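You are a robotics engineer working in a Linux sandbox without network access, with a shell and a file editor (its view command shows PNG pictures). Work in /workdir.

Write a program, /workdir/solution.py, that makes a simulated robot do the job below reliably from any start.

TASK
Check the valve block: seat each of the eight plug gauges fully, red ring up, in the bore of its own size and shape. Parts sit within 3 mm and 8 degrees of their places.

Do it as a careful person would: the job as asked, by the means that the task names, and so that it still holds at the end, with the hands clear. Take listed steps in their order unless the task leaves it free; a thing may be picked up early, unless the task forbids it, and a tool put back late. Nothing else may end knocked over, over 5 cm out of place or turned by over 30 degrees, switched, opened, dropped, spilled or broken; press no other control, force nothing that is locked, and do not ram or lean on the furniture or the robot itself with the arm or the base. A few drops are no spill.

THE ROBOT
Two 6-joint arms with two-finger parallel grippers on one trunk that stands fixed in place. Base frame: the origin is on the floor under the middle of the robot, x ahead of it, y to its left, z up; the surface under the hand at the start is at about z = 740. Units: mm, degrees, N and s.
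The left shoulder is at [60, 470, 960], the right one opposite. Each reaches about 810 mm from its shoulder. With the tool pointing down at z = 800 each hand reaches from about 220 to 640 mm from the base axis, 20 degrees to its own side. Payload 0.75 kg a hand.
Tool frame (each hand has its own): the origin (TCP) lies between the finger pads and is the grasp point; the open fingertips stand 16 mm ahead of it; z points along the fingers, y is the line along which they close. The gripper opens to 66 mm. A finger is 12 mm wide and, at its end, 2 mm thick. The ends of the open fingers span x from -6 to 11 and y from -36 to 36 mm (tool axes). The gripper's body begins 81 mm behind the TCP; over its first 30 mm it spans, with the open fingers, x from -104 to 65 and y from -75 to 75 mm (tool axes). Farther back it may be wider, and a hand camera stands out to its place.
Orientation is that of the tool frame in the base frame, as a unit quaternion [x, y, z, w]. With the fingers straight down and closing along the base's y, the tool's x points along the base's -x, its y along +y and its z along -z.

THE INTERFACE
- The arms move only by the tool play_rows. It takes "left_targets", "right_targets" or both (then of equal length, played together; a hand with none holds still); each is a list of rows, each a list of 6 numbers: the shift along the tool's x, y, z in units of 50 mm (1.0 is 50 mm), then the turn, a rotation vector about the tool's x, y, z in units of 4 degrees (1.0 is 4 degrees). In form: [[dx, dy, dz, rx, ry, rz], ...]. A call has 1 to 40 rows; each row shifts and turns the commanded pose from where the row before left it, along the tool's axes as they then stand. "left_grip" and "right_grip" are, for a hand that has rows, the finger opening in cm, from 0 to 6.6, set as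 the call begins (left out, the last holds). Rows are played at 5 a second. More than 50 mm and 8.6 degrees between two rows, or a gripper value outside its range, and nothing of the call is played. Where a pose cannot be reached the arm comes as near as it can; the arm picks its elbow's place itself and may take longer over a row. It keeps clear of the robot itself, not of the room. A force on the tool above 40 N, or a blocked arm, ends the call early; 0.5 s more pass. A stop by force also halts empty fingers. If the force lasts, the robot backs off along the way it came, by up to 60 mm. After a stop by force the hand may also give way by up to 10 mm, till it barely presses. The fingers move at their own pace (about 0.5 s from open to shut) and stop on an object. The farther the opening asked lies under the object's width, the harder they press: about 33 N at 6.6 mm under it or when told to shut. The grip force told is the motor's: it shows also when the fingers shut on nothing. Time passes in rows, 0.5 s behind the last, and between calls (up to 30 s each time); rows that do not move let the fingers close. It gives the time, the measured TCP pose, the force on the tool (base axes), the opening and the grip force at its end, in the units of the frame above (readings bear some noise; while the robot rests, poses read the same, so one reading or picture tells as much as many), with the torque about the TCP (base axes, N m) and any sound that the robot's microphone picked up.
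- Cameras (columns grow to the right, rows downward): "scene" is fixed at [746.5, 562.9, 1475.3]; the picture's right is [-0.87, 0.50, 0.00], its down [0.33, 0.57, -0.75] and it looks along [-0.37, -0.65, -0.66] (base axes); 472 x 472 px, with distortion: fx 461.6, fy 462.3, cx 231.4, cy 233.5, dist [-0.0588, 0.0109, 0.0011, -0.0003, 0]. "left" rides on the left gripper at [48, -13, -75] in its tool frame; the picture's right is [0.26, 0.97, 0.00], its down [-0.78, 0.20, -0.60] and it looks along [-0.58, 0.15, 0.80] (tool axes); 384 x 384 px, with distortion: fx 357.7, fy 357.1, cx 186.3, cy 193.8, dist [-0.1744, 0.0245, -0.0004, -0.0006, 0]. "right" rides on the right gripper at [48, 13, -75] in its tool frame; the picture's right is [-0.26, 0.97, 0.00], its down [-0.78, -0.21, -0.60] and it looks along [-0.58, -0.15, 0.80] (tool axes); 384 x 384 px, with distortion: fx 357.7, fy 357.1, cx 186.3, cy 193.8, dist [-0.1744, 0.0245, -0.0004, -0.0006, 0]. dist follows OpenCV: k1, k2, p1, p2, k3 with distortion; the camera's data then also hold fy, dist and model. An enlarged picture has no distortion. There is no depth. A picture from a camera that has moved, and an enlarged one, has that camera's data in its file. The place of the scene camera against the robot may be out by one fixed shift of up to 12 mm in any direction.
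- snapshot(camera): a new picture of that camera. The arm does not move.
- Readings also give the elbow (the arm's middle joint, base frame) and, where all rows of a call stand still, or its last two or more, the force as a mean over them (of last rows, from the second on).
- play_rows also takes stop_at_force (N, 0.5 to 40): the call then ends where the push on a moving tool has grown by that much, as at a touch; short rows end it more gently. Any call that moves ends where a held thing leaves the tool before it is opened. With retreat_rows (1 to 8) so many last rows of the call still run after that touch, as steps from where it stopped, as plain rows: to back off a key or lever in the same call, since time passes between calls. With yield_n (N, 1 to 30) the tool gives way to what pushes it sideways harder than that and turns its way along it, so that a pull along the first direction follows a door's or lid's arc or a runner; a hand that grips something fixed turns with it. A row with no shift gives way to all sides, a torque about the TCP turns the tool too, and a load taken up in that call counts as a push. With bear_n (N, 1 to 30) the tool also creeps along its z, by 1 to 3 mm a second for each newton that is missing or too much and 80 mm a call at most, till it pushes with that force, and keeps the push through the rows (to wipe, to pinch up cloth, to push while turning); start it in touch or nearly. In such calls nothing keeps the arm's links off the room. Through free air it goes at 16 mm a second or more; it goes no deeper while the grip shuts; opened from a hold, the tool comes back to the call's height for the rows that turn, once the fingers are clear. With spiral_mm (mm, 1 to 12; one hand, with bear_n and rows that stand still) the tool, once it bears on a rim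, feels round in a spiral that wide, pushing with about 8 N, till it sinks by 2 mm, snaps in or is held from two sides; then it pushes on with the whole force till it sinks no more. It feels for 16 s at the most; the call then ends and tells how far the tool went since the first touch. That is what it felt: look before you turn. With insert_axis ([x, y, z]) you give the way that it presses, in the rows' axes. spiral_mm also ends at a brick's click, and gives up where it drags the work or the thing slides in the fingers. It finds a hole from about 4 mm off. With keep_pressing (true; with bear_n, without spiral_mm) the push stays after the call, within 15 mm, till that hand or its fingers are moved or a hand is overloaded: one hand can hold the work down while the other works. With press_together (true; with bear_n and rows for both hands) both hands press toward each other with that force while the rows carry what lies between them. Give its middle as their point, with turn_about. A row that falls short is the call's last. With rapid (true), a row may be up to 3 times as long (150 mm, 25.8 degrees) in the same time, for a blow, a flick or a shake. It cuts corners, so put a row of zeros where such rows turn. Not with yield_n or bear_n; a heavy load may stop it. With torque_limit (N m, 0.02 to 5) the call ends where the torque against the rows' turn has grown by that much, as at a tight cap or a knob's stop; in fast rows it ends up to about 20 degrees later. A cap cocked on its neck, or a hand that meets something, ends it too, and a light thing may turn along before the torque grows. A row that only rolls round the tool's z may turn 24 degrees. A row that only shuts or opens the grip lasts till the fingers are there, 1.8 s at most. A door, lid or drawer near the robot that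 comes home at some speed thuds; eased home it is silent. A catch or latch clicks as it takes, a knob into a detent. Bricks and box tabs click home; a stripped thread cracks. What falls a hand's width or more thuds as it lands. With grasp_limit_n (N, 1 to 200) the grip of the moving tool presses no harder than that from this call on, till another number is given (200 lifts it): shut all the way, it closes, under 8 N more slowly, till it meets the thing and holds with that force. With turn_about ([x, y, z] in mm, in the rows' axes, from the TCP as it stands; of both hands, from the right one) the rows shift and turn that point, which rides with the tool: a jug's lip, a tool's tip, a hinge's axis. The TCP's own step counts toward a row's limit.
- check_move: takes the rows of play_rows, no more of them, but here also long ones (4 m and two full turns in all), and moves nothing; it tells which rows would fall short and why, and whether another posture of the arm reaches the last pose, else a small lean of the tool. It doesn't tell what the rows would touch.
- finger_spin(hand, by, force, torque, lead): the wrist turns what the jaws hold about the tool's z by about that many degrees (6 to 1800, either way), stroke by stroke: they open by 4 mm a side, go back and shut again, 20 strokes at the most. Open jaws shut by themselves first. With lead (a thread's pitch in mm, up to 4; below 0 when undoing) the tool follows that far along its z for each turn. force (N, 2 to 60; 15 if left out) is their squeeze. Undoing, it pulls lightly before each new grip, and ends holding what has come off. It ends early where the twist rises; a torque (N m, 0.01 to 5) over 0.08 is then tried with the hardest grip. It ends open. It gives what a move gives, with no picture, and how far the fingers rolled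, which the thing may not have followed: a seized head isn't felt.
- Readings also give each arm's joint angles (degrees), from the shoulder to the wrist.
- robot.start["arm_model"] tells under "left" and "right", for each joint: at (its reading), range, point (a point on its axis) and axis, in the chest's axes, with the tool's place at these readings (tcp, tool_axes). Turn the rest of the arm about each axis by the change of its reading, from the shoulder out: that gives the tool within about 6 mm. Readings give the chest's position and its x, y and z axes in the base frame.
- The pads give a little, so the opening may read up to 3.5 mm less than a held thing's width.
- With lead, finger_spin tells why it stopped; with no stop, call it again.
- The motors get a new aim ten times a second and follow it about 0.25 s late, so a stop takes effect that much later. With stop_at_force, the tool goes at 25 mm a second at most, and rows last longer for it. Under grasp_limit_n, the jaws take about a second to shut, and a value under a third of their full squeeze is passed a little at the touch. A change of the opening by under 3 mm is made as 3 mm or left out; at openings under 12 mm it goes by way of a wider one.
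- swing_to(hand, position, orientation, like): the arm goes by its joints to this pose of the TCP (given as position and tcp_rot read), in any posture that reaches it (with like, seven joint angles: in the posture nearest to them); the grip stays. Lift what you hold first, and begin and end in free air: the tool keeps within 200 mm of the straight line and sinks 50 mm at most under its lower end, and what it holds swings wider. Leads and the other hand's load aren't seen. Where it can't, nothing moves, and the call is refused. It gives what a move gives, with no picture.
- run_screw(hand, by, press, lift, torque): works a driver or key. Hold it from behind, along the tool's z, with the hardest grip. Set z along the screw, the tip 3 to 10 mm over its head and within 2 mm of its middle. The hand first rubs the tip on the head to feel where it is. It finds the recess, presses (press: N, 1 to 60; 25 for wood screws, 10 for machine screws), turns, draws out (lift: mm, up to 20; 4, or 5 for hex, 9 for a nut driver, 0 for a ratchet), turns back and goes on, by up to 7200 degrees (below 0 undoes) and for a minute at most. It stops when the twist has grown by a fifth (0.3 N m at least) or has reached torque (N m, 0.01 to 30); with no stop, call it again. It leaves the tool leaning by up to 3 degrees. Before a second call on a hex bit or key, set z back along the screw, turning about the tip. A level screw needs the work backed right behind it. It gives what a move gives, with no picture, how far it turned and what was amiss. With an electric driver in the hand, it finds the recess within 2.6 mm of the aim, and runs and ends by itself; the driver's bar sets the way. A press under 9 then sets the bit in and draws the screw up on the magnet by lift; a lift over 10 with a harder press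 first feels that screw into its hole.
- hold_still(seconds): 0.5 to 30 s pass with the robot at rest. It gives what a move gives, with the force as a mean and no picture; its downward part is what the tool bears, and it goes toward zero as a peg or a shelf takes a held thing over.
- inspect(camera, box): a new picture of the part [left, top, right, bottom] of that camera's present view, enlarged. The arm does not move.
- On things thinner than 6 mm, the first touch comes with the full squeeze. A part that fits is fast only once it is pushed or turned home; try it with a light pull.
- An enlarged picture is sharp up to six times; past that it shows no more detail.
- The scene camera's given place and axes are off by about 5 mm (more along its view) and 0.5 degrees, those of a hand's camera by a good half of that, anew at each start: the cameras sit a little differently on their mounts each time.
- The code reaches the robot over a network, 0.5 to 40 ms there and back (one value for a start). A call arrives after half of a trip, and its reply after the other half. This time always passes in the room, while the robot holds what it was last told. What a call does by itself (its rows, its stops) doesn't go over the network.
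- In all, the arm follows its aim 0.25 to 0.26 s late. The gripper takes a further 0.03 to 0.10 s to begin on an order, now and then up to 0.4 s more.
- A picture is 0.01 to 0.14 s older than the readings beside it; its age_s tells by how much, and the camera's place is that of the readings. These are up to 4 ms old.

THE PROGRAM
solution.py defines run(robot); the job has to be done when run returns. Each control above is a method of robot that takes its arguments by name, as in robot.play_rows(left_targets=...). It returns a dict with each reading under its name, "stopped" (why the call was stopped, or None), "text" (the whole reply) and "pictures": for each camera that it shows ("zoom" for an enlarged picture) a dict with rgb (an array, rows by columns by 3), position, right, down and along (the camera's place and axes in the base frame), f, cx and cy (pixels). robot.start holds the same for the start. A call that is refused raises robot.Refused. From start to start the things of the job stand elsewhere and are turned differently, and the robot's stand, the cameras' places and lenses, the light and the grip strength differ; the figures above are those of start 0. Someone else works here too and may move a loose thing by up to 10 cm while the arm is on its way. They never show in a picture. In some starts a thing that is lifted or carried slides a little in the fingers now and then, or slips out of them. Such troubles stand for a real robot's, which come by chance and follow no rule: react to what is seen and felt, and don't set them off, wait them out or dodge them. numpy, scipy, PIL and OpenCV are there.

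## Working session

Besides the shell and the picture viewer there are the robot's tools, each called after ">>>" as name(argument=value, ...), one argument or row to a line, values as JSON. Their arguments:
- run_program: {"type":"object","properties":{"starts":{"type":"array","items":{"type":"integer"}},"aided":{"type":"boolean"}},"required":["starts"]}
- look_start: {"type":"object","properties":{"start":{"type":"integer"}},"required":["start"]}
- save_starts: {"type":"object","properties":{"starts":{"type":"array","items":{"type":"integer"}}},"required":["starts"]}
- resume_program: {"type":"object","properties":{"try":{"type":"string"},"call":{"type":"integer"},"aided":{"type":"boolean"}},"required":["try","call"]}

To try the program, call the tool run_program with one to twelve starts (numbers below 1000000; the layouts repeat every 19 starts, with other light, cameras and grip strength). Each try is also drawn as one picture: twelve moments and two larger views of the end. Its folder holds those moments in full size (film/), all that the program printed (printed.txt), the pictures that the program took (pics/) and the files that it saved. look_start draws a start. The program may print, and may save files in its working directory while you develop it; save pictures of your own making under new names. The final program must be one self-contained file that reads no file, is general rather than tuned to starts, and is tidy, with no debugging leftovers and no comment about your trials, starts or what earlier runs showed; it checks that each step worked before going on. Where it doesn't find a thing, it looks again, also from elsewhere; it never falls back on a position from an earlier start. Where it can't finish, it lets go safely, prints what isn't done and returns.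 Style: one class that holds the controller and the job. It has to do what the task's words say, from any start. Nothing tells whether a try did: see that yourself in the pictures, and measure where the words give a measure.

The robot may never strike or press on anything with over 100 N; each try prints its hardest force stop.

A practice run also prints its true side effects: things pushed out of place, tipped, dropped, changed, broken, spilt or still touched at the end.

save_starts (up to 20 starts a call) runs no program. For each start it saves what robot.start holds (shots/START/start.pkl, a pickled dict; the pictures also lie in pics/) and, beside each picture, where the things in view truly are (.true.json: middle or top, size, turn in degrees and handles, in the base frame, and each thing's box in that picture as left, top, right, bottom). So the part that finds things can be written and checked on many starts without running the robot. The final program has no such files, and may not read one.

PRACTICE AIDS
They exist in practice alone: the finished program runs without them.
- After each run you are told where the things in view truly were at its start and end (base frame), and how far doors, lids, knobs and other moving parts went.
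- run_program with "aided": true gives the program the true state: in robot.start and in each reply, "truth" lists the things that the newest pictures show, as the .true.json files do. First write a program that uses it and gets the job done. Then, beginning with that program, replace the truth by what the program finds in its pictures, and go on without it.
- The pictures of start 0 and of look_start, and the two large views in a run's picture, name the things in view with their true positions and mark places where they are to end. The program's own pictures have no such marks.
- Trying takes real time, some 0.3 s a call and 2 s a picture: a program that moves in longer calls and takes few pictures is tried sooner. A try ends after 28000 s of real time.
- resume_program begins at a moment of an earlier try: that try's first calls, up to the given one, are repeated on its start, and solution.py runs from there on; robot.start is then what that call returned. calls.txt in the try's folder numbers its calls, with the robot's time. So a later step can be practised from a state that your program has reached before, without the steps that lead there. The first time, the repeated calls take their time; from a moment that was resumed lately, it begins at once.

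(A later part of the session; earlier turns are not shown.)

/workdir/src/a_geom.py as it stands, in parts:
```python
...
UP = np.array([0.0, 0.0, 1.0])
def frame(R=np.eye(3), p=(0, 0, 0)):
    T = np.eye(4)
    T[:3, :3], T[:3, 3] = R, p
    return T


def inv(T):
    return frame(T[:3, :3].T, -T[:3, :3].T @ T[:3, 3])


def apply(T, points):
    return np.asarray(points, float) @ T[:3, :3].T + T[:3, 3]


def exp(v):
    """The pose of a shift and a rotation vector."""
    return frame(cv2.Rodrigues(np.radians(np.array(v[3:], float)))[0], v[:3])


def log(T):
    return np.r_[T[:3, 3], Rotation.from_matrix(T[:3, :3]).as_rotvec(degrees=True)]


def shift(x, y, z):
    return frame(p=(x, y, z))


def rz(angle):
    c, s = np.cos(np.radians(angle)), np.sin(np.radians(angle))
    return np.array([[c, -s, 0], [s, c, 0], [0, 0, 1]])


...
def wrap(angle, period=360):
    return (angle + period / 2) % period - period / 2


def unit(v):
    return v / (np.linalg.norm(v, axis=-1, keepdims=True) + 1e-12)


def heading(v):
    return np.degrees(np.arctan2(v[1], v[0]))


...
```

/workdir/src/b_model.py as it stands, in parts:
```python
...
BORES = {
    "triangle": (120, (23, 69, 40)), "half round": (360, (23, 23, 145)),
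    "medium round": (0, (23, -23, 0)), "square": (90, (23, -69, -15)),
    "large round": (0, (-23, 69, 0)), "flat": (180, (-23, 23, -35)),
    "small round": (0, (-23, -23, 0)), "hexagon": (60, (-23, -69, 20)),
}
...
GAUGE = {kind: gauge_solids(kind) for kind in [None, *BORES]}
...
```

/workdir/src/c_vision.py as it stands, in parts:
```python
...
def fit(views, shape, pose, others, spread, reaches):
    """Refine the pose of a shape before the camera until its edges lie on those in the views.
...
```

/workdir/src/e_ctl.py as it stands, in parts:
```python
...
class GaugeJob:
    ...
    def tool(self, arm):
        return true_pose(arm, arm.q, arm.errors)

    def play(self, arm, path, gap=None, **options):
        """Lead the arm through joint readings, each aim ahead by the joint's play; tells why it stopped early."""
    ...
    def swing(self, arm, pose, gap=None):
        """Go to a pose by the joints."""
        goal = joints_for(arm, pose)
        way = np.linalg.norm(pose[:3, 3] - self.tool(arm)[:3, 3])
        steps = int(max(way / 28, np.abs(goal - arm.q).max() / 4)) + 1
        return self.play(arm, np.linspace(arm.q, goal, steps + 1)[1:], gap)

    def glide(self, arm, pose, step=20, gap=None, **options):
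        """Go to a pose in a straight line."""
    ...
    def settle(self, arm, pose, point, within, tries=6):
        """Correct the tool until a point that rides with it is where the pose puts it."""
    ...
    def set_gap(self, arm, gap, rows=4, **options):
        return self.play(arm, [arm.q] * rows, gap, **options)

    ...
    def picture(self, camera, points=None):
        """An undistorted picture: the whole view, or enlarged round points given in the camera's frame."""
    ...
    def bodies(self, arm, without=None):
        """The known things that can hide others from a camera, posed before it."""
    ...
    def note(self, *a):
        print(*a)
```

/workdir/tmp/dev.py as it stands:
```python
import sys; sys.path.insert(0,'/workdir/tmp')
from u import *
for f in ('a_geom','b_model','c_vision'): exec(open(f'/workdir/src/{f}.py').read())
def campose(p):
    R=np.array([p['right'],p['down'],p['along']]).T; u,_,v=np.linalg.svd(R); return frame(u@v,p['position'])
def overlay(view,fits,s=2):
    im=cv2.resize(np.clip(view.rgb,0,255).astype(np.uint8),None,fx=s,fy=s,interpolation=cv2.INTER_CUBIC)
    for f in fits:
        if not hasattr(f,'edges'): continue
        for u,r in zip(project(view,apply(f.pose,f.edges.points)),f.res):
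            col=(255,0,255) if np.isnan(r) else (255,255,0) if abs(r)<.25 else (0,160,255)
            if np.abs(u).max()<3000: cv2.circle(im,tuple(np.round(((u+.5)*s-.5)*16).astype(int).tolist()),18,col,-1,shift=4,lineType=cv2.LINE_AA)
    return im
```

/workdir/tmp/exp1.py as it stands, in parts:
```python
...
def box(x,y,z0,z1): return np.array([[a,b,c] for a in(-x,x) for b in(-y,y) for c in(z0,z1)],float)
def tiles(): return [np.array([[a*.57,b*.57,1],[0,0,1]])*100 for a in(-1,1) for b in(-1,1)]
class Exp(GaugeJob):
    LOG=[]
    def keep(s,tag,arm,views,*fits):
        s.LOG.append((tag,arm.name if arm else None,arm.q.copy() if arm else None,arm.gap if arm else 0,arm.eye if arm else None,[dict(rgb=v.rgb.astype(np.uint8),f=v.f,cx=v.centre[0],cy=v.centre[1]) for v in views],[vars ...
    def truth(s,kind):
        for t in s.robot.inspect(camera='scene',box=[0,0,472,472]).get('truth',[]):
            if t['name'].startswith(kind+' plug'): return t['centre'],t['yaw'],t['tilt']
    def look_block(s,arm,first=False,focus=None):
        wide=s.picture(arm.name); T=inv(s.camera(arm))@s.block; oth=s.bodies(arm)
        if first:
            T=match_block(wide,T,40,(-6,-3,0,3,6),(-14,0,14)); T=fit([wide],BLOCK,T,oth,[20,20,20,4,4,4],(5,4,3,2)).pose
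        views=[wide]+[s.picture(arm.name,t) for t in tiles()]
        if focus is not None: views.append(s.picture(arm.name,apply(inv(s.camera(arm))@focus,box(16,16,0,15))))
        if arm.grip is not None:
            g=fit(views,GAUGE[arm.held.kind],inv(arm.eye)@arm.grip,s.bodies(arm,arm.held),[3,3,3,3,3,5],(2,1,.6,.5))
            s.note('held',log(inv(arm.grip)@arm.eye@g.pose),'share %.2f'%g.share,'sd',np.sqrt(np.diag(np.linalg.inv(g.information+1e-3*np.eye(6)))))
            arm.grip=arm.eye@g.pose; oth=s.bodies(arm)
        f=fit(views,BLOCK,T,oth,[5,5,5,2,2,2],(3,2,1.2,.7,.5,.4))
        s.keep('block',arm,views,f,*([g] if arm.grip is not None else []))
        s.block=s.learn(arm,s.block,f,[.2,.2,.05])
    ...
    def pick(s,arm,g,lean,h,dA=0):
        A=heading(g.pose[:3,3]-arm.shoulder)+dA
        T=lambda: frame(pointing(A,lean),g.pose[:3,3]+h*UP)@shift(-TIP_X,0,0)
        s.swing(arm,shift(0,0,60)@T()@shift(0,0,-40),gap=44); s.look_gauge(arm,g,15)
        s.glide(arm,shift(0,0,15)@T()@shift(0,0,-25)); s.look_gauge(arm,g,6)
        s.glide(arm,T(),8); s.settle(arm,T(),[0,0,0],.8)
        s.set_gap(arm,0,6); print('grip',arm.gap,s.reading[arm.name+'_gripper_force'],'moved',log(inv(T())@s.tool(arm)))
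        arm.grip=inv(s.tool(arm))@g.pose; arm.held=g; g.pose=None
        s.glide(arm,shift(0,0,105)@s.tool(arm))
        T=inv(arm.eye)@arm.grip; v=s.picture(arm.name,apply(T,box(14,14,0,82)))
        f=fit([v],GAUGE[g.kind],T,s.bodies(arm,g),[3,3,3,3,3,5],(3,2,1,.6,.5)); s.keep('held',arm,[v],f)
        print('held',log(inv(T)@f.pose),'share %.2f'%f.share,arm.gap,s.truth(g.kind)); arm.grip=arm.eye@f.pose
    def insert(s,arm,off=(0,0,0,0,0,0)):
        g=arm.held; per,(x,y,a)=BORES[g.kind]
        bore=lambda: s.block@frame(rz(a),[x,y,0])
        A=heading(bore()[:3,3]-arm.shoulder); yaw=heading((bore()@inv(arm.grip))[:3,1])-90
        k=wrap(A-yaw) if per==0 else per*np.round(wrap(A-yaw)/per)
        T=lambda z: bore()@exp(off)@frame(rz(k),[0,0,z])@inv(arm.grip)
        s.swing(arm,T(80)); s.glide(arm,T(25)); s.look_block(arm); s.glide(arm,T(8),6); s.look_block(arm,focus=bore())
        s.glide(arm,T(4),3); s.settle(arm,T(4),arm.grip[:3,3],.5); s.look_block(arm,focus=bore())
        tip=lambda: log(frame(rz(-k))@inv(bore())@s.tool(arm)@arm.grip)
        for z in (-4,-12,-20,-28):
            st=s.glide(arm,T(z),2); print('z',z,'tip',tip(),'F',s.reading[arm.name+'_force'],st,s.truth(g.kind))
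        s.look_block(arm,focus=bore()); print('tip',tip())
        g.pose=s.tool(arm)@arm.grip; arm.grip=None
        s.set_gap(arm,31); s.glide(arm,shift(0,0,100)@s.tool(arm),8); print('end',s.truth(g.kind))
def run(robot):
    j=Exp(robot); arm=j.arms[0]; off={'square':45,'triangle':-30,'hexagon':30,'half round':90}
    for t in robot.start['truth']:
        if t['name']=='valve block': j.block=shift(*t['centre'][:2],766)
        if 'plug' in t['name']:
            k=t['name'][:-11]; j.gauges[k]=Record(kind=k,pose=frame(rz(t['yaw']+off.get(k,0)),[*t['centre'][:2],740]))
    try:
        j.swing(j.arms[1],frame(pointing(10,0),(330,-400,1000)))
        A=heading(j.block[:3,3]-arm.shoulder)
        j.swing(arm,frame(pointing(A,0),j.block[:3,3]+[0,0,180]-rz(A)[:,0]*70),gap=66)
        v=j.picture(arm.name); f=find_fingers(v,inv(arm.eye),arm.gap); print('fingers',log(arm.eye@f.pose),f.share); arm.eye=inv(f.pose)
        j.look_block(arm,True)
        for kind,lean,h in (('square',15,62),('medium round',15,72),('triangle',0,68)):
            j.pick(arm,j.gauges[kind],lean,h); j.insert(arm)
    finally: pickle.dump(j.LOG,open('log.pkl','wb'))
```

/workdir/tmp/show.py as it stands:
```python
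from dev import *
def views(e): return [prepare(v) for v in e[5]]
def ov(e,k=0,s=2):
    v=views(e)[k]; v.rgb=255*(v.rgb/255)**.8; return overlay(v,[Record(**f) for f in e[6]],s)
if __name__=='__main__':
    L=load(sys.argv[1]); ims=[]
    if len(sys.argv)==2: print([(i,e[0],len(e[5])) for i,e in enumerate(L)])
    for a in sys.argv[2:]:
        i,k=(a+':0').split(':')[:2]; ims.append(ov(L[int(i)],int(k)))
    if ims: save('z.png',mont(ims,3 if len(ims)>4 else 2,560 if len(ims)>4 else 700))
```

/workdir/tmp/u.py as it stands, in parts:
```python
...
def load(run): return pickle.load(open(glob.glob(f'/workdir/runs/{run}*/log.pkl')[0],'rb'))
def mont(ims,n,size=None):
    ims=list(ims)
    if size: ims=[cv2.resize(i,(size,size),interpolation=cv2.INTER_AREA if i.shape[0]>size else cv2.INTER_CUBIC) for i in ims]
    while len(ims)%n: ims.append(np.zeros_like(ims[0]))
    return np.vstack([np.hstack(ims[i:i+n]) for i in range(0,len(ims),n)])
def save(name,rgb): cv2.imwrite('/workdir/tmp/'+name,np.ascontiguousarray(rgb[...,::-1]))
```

```bash
cd /workdir/src; python3 - <<'EOF'
s=open('../tmp/exp1.py').read()
s=s.replace("s.swing(arm,shift(0,0,60)@T()@shift(0,0,-40),gap=44)","s.swing(arm,shift(*rz(A)[:2,0]*-(28+2*lean),140-h)@T(),gap=44)")
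s=s.replace("s.glide(arm,shift(0,0,15)@T()@shift(0,0,-25))","s.glide(arm,shift(*rz(A)[:2,0]*-.5*lean,40)@T())").replace("s.settle(arm,T(),[0,0,0],.8)","s.settle(arm,T(),[0,0,0],1.8,3)")
s=s.replace("[5,5,5,2,2,2],(3,2,1.2,.7,.5,.4)","[2,2,2,.6,.6,.6],(3,2,1.2,.7,.5,.4)")
s=s[:s.index("    def insert(")]+'''    def held(s,arm):
        g=arm.held; T=inv(arm.eye)@arm.grip; v=s.picture(arm.name,apply(T,box(14,14,0,82)))
        f=fit([v],GAUGE[g.kind],T,s.bodies(arm,g),[3,3,3,3,3,5],(3,2,1,.6,.5)); arm.grip=arm.eye@f.pose; s.keep('held',arm,[v],f)
        return log(inv(T)@f.pose)
    def side(s,arm):
        T0=s.tool(arm); P=np.array([480,130,950.]); d=unit(P-s.scene[:3,3]); z=unit(np.array([d[1],-d[0],0])); z*=np.sign(z[0])
        s.glide(arm,shift(0,0,50)@T0)
        G=frame(np.c_[np.cross(d,-z),d,-z],P+z*50); s.swing(arm,G@inv(arm.grip))
        for c,r in ((41,52),(10,10),(70,10)):
            v=s.picture('scene',apply(inv(s.scene)@s.tool(arm)@arm.grip,box(r,1,c-r,c+r))); s.keep('side',None,[v])
        s.swing(arm,shift(0,0,50)@T0)
    def insert(s,arm,tests):
        g=arm.held; per,(x,y,a)=BORES[g.kind]
        bore=lambda: s.block@frame(rz(a),[x,y,0])
        A=heading(bore()[:3,3]-arm.shoulder); yaw=heading((bore()@inv(arm.grip))[:3,1])-90
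        k=wrap(A-yaw) if per==0 else per*np.round(wrap(A-yaw)/per)
        T=lambda z,off=np.zeros(6): bore()@exp(off)@frame(rz(k),[0,0,z])@inv(arm.grip)
        s.swing(arm,shift(*rz(A)[:2,0]*-70,0)@T(76)); s.look_block(arm); s.glide(arm,T(76)); s.glide(arm,T(10)); s.look_block(arm,focus=bore())
        tip=lambda: log(inv(bore())@s.tool(arm)@arm.grip@frame(rz(-k)))
        for mode,off in tests:
            off=np.array(off,float); s.glide(arm,T(6,off),4); s.glide(arm,T(2.5,off),4); n=0
            while np.hypot(*(tip()-off)[:2])>.7 and n<5: s.glide(arm,T(2.5,off)); n+=1
            t0=tip()
            if mode=='plain': st=s.glide(arm,T(-6,off),2)
            else:
                st=s.play(arm,[arm.q]*3,bear_n=8,spiral_mm=4,insert_axis=(s.tool(arm)[:3,:3].T@-UP).tolist()); st=str(st)+' '+s.reading['text'][:230].split('t: ')[0].replace('\\n',' ')
            t1=tip(); d=s.held(arm); print('*',mode,n,t0,'->',t1,'slip',d[3:],'now',tip()[:3],s.truth(g.kind)[0][2]-807,st or '')
            s.glide(arm,shift(0,0,12-tip()[2])@s.tool(arm),4); s.held(arm)
        s.glide(arm,T(3),3); s.glide(arm,T(3),3); s.glide(arm,T(-7),2); print('*drop from',tip())
        g.pose=s.tool(arm)@arm.grip; arm.grip=None
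        s.set_gap(arm,31); s.glide(arm,shift(0,0,100)@s.tool(arm),8); print('*end',s.truth(g.kind))
'''+s[s.index("def run("):]
s=s.replace("""        for kind,lean,h in (('square',15,62),('medium round',15,72),('triangle',0,68)):
            j.pick(arm,j.gauges[kind],lean,h); j.insert(arm)""","""        offs=[(1.5,0,0,0,0,0),(0,1.5,0,0,0,0),(-2,0,0,0,0,0),(0,-2,0,0,0,0),(2.8,0,0,0,0,0),(0,2.8,0,0,0,0)]
        j.pick(arm,j.gauges['square'],15,68); j.insert(arm,[('plain',o) for o in offs+[(0,0,0,0,0,4),(0,0,0,0,0,-8),(0,0,0,4,0,0)]]+[('spiral',o) for o in[(0,0,0,0,0,0),(3,0,0,0,0,0),(0,-3,0,0,0,0),(0,0,0,0,0,8)]])
        j.pick(arm,j.gauges['large round'],0,68); j.side(arm); j.insert(arm,[('plain',o) for o in offs]+[('spiral',o) for o in[(3,0,0,0,0,0),(0,-3,0,0,0,0)]])""")
s=s.replace("class Exp(GaugeJob):\n","class Exp(GaugeJob):\n    def note(s,*a): pass\n")
open('../tmp/exp1.py','w').write(s)
EOF
cat a_geom.py b_model.py c_vision.py d_arm.py e_ctl.py ../tmp/exp1.py > ../solution.py
```

```text
(no output)
```

>>> run_program(
  starts=[15],
  aided=true,
)

```text
start 15: the program ran to its end; ended at 333 s after 275 calls; force stops 0; side effects: none; picture: runs/017_start15/film.png
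truly, at the start (base frame, mm): square plug gauge middle [545.0, 162.0, 781.0], turned -93.0 degrees; small round plug gauge middle [625.0, 190.0, 781.0], turned 82.0 degrees; triangle plug gauge middle [325.0, 2.0, 781.0], turned -72.0 degrees; large round plug gauge middle [350.0, 141.0, 781.0], turned -178.0 degrees; medium round plug gauge middle [347.0, 58.0, 781.0], turned -31.0 degrees; flat plug gauge middle [291.0, -67.0, 781.0], turned -121.0 degrees; hexagon plug gauge middle [640.0, 120.0, 781.0], turned 100.0 degrees; half round plug gauge middle [500.0, -122.0, 781.0], turned -66.0 degrees; gauge holder middle [458.0, 243.0, 748.0], turned -90.0 degrees; gauge holder middle [458.0, -67.0, 748.0], turned -90.0 degrees; brown mailer right inner wall middle [390.0, 470.0, 741.0], turned to 0.0 degrees (shut 90.0, open 0.0); valve block middle [448.0, 88.0, 753.0], turned -90.0 degrees; brown mailer right wall top middle [390.0, 497.0, 741.0], turned to 0.0 degrees (shut 90.0, open 0.0); gauge block case middle [553.0, 428.0, 752.0], turned -4.0 degrees; brown mailer right outer wall middle [390.0, 525.0, 741.0], turned to -0.0 degrees (shut 90.0, open 0.0); brown mailer right front ear middle [314.0, 531.0, 741.0], turned to -0.0 degrees (shut 90.0, open 0.0)
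truly, at the end (base frame, mm): square plug gauge middle [437.0, 48.0, 778.0], turned -168.0 degrees; small round plug gauge middle [625.0, 190.0, 781.0], turned 82.0 degrees; triangle plug gauge middle [325.0, 2.0, 781.0], turned -72.0 degrees; large round plug gauge middle [425.0, 157.0, 789.0], turned -168.0 degrees; medium round plug gauge middle [347.0, 58.0, 781.0], turned -31.0 degrees; flat plug gauge middle [291.0, -67.0, 781.0], turned -121.0 degrees; hexagon plug gauge middle [640.0, 120.0, 781.0], turned 100.0 degrees; half round plug gauge middle [500.0, -122.0, 781.0], turned -66.0 degrees; valve block middle [448.0, 88.0, 753.0], turned -90.0 degrees; gauge holder middle [458.0, 243.0, 748.0], turned -90.0 degrees; gauge holder middle [458.0, -67.0, 748.0], turned -90.0 degrees; gauge block case middle [553.0, 428.0, 752.0], turned -4.0 degrees; brown mailer right inner wall middle [390.0, 470.0, 741.0], turned to 0.0 degrees (shut 90.0, open 0.0); vee block middle [758.0, 68.0, 757.0], turned -86.0 degrees; brown mailer right wall top middle [390.0, 497.0, 741.0], turned to 0.0 degrees (shut 90.0, open 0.0); brown mailer right outer wall middle [390.0, 525.0, 741.0], turned to -0.0 degrees (shut 90.0, open 0.0)
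truly, parts that move: brown mailer right inner wall turns from 90 (shut) to 0 (open) degrees: 0 at the start, 0 to 0 on the way, 0 at the end; brown mailer right wall top turns from 90 (shut) to 0 (open) degrees: 0 at the start, 0 to 0 on the way, 0 at the end; brown mailer right outer wall turns from 90 (shut) to 0 (open) degrees: -0 at the start, -0 to -0 on the way, -0 at the end; brown mailer right front ear turns from 90 (shut) to 0 (open) degrees: -0 at the start, -0 to -0 on the way, -0 at the end; brown mailer right back ear turns from 90 (shut) to 0 (open) degrees: 0 at the start, 0 to 0 on the way, 0 at the end
3 -2.   0.3] -1.0 
* plain 0 [ 3.1 -0.2  2.5 -0.1 -0.1 -0.2] -> [ 2.6  0.2  0.5 -0.1 -0.1 -0.1] slip [ 0.  -0.2  0. ] now [2.7 0.  0.6] -1.0 
* plain 0 [ 0.4  2.7  0.6 -0.2 -0.2 -0. ] -> [ 0.5  3.1  1.  -0.1 -0.3 -0.1] slip [ 0.2 -0.6 -0.1] now [0.7 2.5 1.1] 0.0 
* plain 5 [ 2.1 -1.2  1.  -0.3 -0.4  4.1] -> [ 1.9 -1.6  0.4 -0.5 -0.3  4. ] slip [-0.3  0.2  0. ] now [ 1.6 -1.5  0.4] 0.0 
* plain 5 [ 0.6  0.  -0.3 -0.  -0.3 -7.9] -> [ 0.6 -0.2 -0.3 -0.1 -0.2 -7.9] slip [-0.1  0.1  0.1] now [ 0.5 -0.1 -0.4] -1.0 
* plain 5 [ 0.1  0.6 -3.   3.9  0.1  0.1] -> [-0.2  1.1 -3.   4.1  0.1 -0.4] slip [ 0.4 -0.9  0.1] now [ 0.3  0.1 -2.9] -4.0 
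* spiral 0 [ 0.5  0.2  6.3 -0.1 -0.1 -0.2] -> [ 8.2 -5.5 -3.4 -1.8 -2.4 -0.1] slip [-0.7 -0.9  2.6] now [ 7.4 -6.1  0.6] 0.0 None 
* spiral 5 [ 0.3  0.8 -0.9  0.   0.7  0.2] -> [  1.9  -1.3 -18.6  -0.8   0.3  -0. ] slip [-1.1  0.6  0.6] now [  0.9  -0.6 -16.9] -18.0 None 
* spiral 5 [-2.6 -3.3 -3.8 -0.4 -0.4 -0. ] -> [-11.9   2.8  -7.1  -0.9  -1.6  -0.5] slip [-0.3 -1.4 -0.7] now [-12.3   2.1  -4.4] 0.0 None 
* spiral 3 [ 0.6 -0.1  0.6 -0.3  0.1  8.2] -> [-3.3 12.5 -7.7  0.1  0.   8.2] slip [ 0.3 -1.8  1.4] now [-5.  16.  -2.1] -3.0 None 
*drop from [-6.1  2.2  5.7  0.1 -0.  -0.3]
*end ([437.0, 49.0, 778.0], -168.0, 90)
grip 22.6 24.6 moved [-0.   0.6  0.8 -0.2  0.  -0.1]
held [-0.2  0.2 -0.7  0.3 -0.7 -0.3] share 0.78 22.6 ([346.0, 144.0, 880.0], -178.0, 1)
* plain 0 [ 1.5 -0.4  2.7 -0.   0.   0.1] -> [ 3.2 -1.5  0.4 -0.3 -0.4 -0. ] slip [-0.4 -0.3  0.4] now [ 2.9 -1.3  0.4] 0.0 
* plain 0 [ 0.3  1.4  3.5 -0.2 -0.1  0. ] -> [ 1.5  1.4  0.3 -0.3 -0.6  0.2] slip [-0.4 -0.2  0.2] now [1.2 1.7 0.3] 0.0 
* plain 3 [-2.2 -0.   2.7  0.1 -0.1  0.1] -> [-0.2 -3.4  0.2 -0.8 -0.5  0.2] slip [-1.  -0.8  1.5] now [-1.1 -2.5  0.2] 0.0 
* plain 2 [ 0.2 -1.4  3.7  0.1 -0.1 -0.2] -> [ 0.5 -1.6 -4.4 -0.1 -0.   0. ] slip [-1.1 -0.4 -0.2] now [-0.1 -0.7 -4.3] -5.0 
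* plain 5 [ 2.   0.7  2.   0.1  0.3 -0.3] -> [ 6.7 -3.5  0.1 -0.8 -0.9 -0.1] slip [-0.8 -0.6 -0.1] now [ 5.9 -2.8  0.2] 0.0 
* plain 0 [-0.2  3.4  2.8 -0.1 -0.3  0.1] -> [ 0.1  1.9  0.3 -0.2 -0.2 -0.5] slip [-0.1 -0.   1.1] now [0.1 2.  0.3] 0.0 
* spiral 1 [ 2.4  0.2  2.4  0.1  0.2 -0.1] -> [ 9.7 -4.8 -2.8 -1.4 -1.7  0.2] slip [-0.6 -0.3  0.1] now [ 9.2 -4.3  0.1] 0.0 None 
* spiral 3 [-0.  -3.   2.6 -0.   0.  -0.1] -> [ 5.5 -7.2 -3.5 -0.6 -0.6 -1.8] slip [-0.7 -0.7 -0.1] now [ 4.7 -6.6  0.1] 0.0 None 
*drop from [ 0.8 -1.7 -2.8 -0.5 -0.3 -0. ]
*end ([425.0, 157.0, 789.0], -168.0, 0)
```

```bash
cd /workdir/tmp; head -9 ../runs/017_start15/printed.txt | cut -c1-220; python3 - <<'EOF'
from show import *
L=load('017_start15'); idx=[i for i,e in enumerate(L) if e[0]=='side']; print(idx,len(L))
ims=[cv2.resize(L[i][5][0]['rgb'],(560,560),interpolation=cv2.INTER_CUBIC) for i in idx]
b=[i for i,e in enumerate(L) if e[0]=='block']; print(b)
ims+=[cv2.resize(ov(L[i],0),(560,560),interpolation=cv2.INTER_AREA) for i in (b[1],b[3],1)]
save('z.png',mont(ims,3))
EOF
```

```text
fingers [ 2.7 -5.6 -7.8 -0.1  0.   0.2] 0.9056381694283219
grip 22.4 25.2 moved [-3.  -0.4 -0.3 -0.2 -0.5 -0.1]
held [ 0.7 -0.  -0.4  0.  -0.1  0.5] share 0.77 22.4 ([541.0, 162.0, 882.0], -92.0, 1)
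* plain 1 [ 1.8 -0.2  2.  -0.1  0.1  0. ] -> [ 2.7 -2.6 -0.9 -0.4 -0.5 -0.1] slip [-1.1  2.2  1.3] now [ 1.6 -0.5 -0.8] -1.0 
* plain 5 [-0.5  1.6  4.4 -0.   0.  -0.1] -> [ 1.1 -1.2 -1.2 -0.3 -0.3 -0. ] slip [-0.   0.2  0.1] now [ 1.1 -1.  -1.3] -2.0 
* plain 5 [ 1.1 -0.5  1.5 -0.1 -0.6  0.2] -> [-0.8  0.7 -4.7 -0.3 -0.1 -0.1] slip [ 1.1 -1.8  0.2] now [ 0.3 -1.2 -4.6] -5.0 
* plain 2 [ 0.4 -2.2  2.   0.  -0.   0.4] -> [ 1.2 -3.1  0.2 -0.1 -0.4  0. ] slip [-1.   1.1  0.1] now [ 0.3 -2.   0.3] -1.0 
* plain 0 [ 3.1 -0.2  2.5 -0.1 -0.1 -0.2] -> [ 2.6  0.2  0.5 -0.1 -0.1 -0.1] slip [ 0.  -0.2  0. ] now [2.7 0.  0.6] -1.0 
* plain 0 [ 0.4  2.7  0.6 -0.2 -0.2 -0. ] -> [ 0.5  3.1  1.  -0.1 -0.3 -0.1] slip [ 0.2 -0.6 -0.1] now [0.7 2.5 1.1] 0.0 
[35, 36, 37] 56
[0, 4, 5, 38, 39]
```

View /workdir/tmp/z.png

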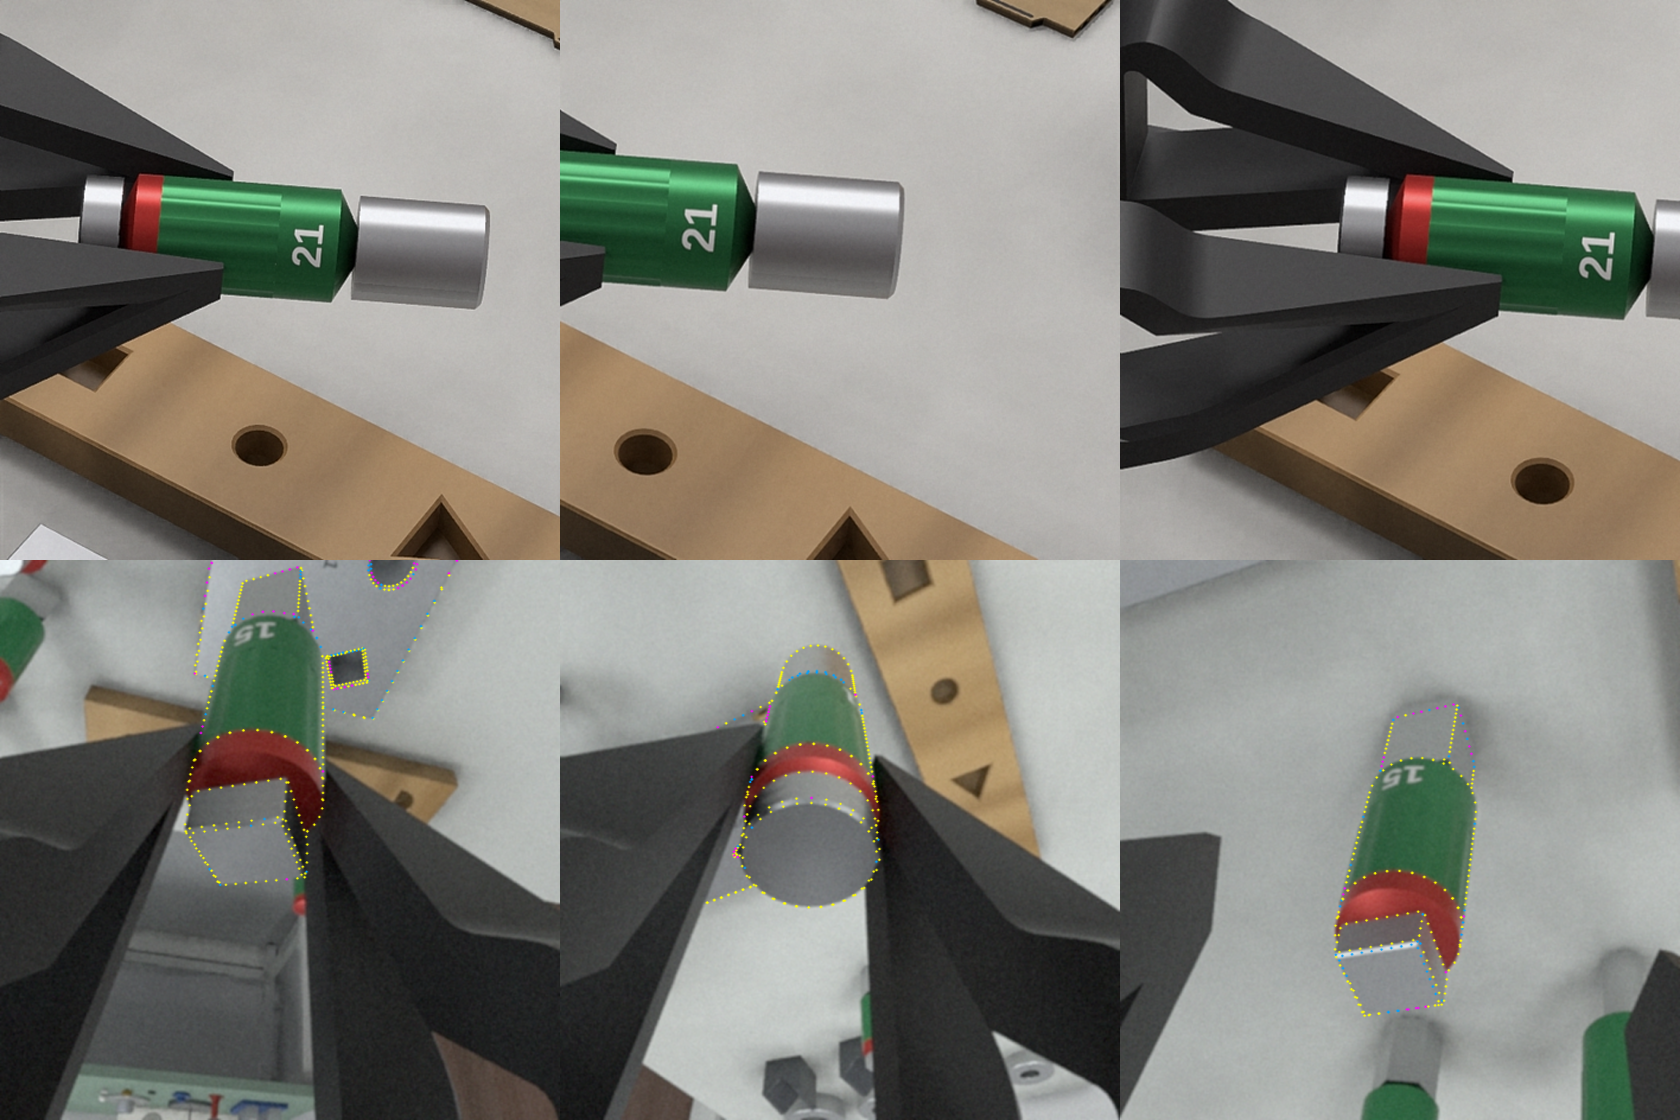

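```bash
cd /workdir && wc -l src/*.py tmp/exp1.py && cat src/a_geom.py src/b_model.py
```

```text
   68 src/a_geom.py
  134 src/b_model.py
  194 src/c_vision.py
   59 src/d_arm.py
  141 src/e_ctl.py
   90 tmp/exp1.py
  686 total
import numpy as np
import cv2
from types import SimpleNamespace as Record
from scipy.optimize import linear_sum_assignment
from scipy.spatial.transform import Rotation

# Poses are 4 x 4 matrices; lengths are in mm and angles in degrees.
UP = np.array([0.0, 0.0, 1.0])


def frame(R=np.eye(3), p=(0, 0, 0)):
    T = np.eye(4)
    T[:3, :3], T[:3, 3] = R, p
    return T


def inv(T):
    return frame(T[:3, :3].T, -T[:3, :3].T @ T[:3, 3])


def apply(T, points):
    return np.asarray(points, float) @ T[:3, :3].T + T[:3, 3]


def exp(v):
    """The pose of a shift and a rotation vector."""
    return frame(cv2.Rodrigues(np.radians(np.array(v[3:], float)))[0], v[:3])


def log(T):
    return np.r_[T[:3, 3], Rotation.from_matrix(T[:3, :3]).as_rotvec(degrees=True)]


def shift(x, y, z):
    return frame(p=(x, y, z))


def rz(angle):
    c, s = np.cos(np.radians(angle)), np.sin(np.radians(angle))
    return np.array([[c, -s, 0], [s, c, 0], [0, 0, 1]])


def ry(angle):
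    c, s = np.cos(np.radians(angle)), np.sin(np.radians(angle))
    return np.array([[c, 0, s], [0, 1, 0], [-s, 0, c]])


def wrap(angle, period=360):
    return (angle + period / 2) % period - period / 2


def unit(v):
    return v / (np.linalg.norm(v, axis=-1, keepdims=True) + 1e-12)


def heading(v):
    return np.degrees(np.arctan2(v[1], v[0]))


def between(a, b):
    return np.degrees(np.arccos(np.clip(unit(a) @ unit(b), -1, 1)))


def pointing(azimuth, lean):
    """Tool axes with the fingers down, leaning towards the azimuth; the camera is behind."""
    return rz(azimuth) @ ry(180 - lean)


# ---------------------------------------------------------------- shapes

STEEL, RED, GREEN, DARK = 0, 1, -1, 2
# Each gauge: the turn after which its section repeats (0: round), and its bore in the block's top.
BORES = {
    "triangle": (120, (23, 69, 40)), "half round": (360, (23, 23, 145)),
    "medium round": (0, (23, -23, 0)), "square": (90, (23, -69, -15)),
    "large round": (0, (-23, 69, 0)), "flat": (180, (-23, 23, -35)),
    "small round": (0, (-23, -23, 0)), "hexagon": (60, (-23, -69, 20)),
}
DIM = dict(rh=11.3, rr=11.3, zb=28., zr=66., zt=71., ze=74., top=82., go=24., rc=3.5, ch=.5, grow=0., mouth=1.25, cham=1.0)


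def polygon(corners, inradius):
    turn = np.arange(corners) * 2 * np.pi / corners
    return np.c_[np.cos(turn), np.sin(turn)] * inradius / np.cos(np.pi / corners)


def rectangle(x0, x1, y0, y1):
    return np.array([[x1, y1], [x0, y1], [x0, y0], [x1, y0]], float)


def section(kind, grow=0.0):
    """The outline of a gauge's end, grown all round."""
    if kind == "flat":
        return rectangle(-10.5 - grow, 10.5 + grow, -4 - grow, 4 + grow)
    if kind == "half round":
        turn = np.linspace(-1, 1, 17) * (np.pi / 2 + np.arcsin(grow / (11 + grow)))
        return np.c_[np.cos(turn), np.sin(turn)] * (11 + grow) - [3, 0]
    corners, inradius = {"triangle": (3, 17 / 3), "square": (4, 7.5), "hexagon": (6, 8.5), "small round": (32, 5.5),
                         "medium round": (32, 8), "large round": (32, 10.5)}[kind]
    return polygon(corners, inradius + grow)


def level(outline, z):
    return np.c_[outline, np.full(len(outline), z)]


def along_edges(a, b, step):
    """Points spread along the edges from a to b, their directions and the edge of each."""
    count = np.maximum(1, np.round(np.linalg.norm(b - a, axis=1) / step)).astype(int)
    edge = np.repeat(np.arange(len(a)), count)
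    part = np.concatenate([(np.arange(n) + 0.5) / n for n in count])
    return a[edge] + (b - a)[edge] * part[:, None], unit(b - a)[edge], edge


def solid(paint, *levels):
    """A convex body lofted through rising outlines, with its face planes and its edge points."""
    rings = np.array([level(*ring) for ring in levels])
    ahead = np.roll(rings, -1, 1)
    sides = unit(np.cross((ahead - rings)[:-1], rings[1:] - rings[:-1]))
    cap = np.tile(UP, (1, rings.shape[1], 1))
    bands = np.concatenate([-cap, sides, cap])
    a, b, face, other = (np.concatenate(pair).reshape(-1, 3) for pair in (
        (rings, rings[:-1]), (ahead, rings[1:]), (bands[:-1], sides), (bands[1:], np.roll(sides, 1, 1))))
    points, directions, edge = along_edges(a, b, 1.8)
    normals = np.vstack([sides.reshape(-1, 3), -UP, UP])
    offsets = (normals * np.vstack([rings[:-1].reshape(-1, 3), rings[0, 0], rings[-1, 0]])).sum(1)
    middle = rings.mean((0, 1))
    return Record(paint=paint, normals=normals, offsets=offsets, points=points, directions=directions,
                  faces=np.stack([face[edge], other[edge]]), middle=middle,
                  radius=np.linalg.norm(rings - middle, axis=2).max())


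def gauge_solids(kind):
    """A gauge about its axis, from the tip of its long end up; with no kind, its handle alone."""
    d = Record(**DIM)
    parts = [solid(GREEN, (polygon(32, d.rh-3), d.go), (polygon(32, d.rh), d.zb), (polygon(32, d.rh), d.zr)),
             solid(RED, (polygon(32, d.rr), d.zr), (polygon(32, d.rr), d.zt), (polygon(32, d.rc), d.ze))]
    if kind:
        parts += [solid(STEEL, (section(kind, d.grow), d.ze), (section(kind, d.grow), d.top - d.ch), (section(kind, d.grow - d.ch), d.top)),
                  solid(STEEL, (section(kind, d.grow - d.ch), 0), (section(kind, d.grow), d.ch), (section(kind, d.grow), d.go))]
    return parts


GAUGE = {kind: gauge_solids(kind) for kind in [None, *BORES]}


def first_hit(bodies, rays):
    """Depth and paint of what each ray from the camera meets first among (solid, pose) pairs."""
    depth, paint = np.full(len(rays), np.inf), np.full(len(rays), STEEL)
    way = unit(rays)
    for body, pose in bodies:
        near = np.flatnonzero(np.linalg.norm(np.cross(way, apply(pose, body.middle)), axis=1) < body.radius)
        normals = body.normals @ pose[:3, :3].T
        slope = rays[near] @ normals.T
        reach = (body.offsets + normals @ pose[:3, 3]) / np.where(slope == 0, 1e-9, slope)
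        enter, leave = np.where(slope < 0, reach, 0).max(1), np.where(slope < 0, np.inf, reach).min(1)
        hit = (enter < leave) & (enter < depth[near])
        depth[near[hit]], paint[near[hit]] = enter[hit], body.paint
    return depth, paint


def solid_edges(solids, pose):
    """Points and directions on the outlines and creases that face the camera."""
    eye, points, directions = inv(pose)[:3, 3], [], []
    for body in solids:
        front = ((eye - body.points) * body.faces).sum(2) > 0
        sharp = (body.faces[0] * body.faces[1]).sum(1) < 0.9
        keep = (front[0] != front[1]) | (front[0] & sharp)
        points.append(body.points[keep])
        directions.append(body.directions[keep])
    return np.vstack(points), np.vstack(directions)


TIP_X = 3.5


def finger_solids(gap, length=70, paint=DARK):
    """The two wedge-shaped fingers in the tool's frame, from their tips back."""
    def cut(side, back):
        inner, outer = gap / 2 + 0.087 * back, gap / 2 + 1.9 + min(0.45 * back, 15 + 0.15 * back)
        return rectangle(TIP_X - 5 - 0.33 * back, TIP_X + 5 + 0.2 * back, *sorted([side * inner, side * outer])), 16 - back
    return [solid(paint, *[cut(side, back) for back in sorted({length, min(length, 50), 0}, reverse=True)]) for side in (1, -1)]


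def block_solids():
    """The block about the middle of its top, and the chamfered mouths of its bores; they hide nothing."""
    parts = [solid(STEEL, (rectangle(-46, 46, -92, 92), -26), (rectangle(-46, 46, -92, 92), -0.8),
                   (rectangle(-45.2, 45.2, -91.2, 91.2), 0))]
    for kind, (_, (x, y, turn)) in BORES.items():
        wall, mouth = (section(kind, grow) @ rz(turn)[:2, :2].T + [x, y] for grow in (DIM['mouth'] - DIM['cham'], DIM['mouth']))
        bore = solid(STEEL, (wall, -5), (wall, -DIM['cham']), (mouth, 0))
        bore.faces[bore.faces[..., 2] < 0.99] *= -1
        parts.append(bore)
    for part, keep in zip(parts, [np.s_[::3]] + [part.points[:, 2] > -1.1 for part in parts[1:]]):
        part.points, part.directions, part.faces, part.radius = part.points[keep], part.directions[keep], part.faces[:, keep], 0
    return parts


BLOCK = block_solids()
TABLE, BLOCK_TOP = 740.0, 766.0
```

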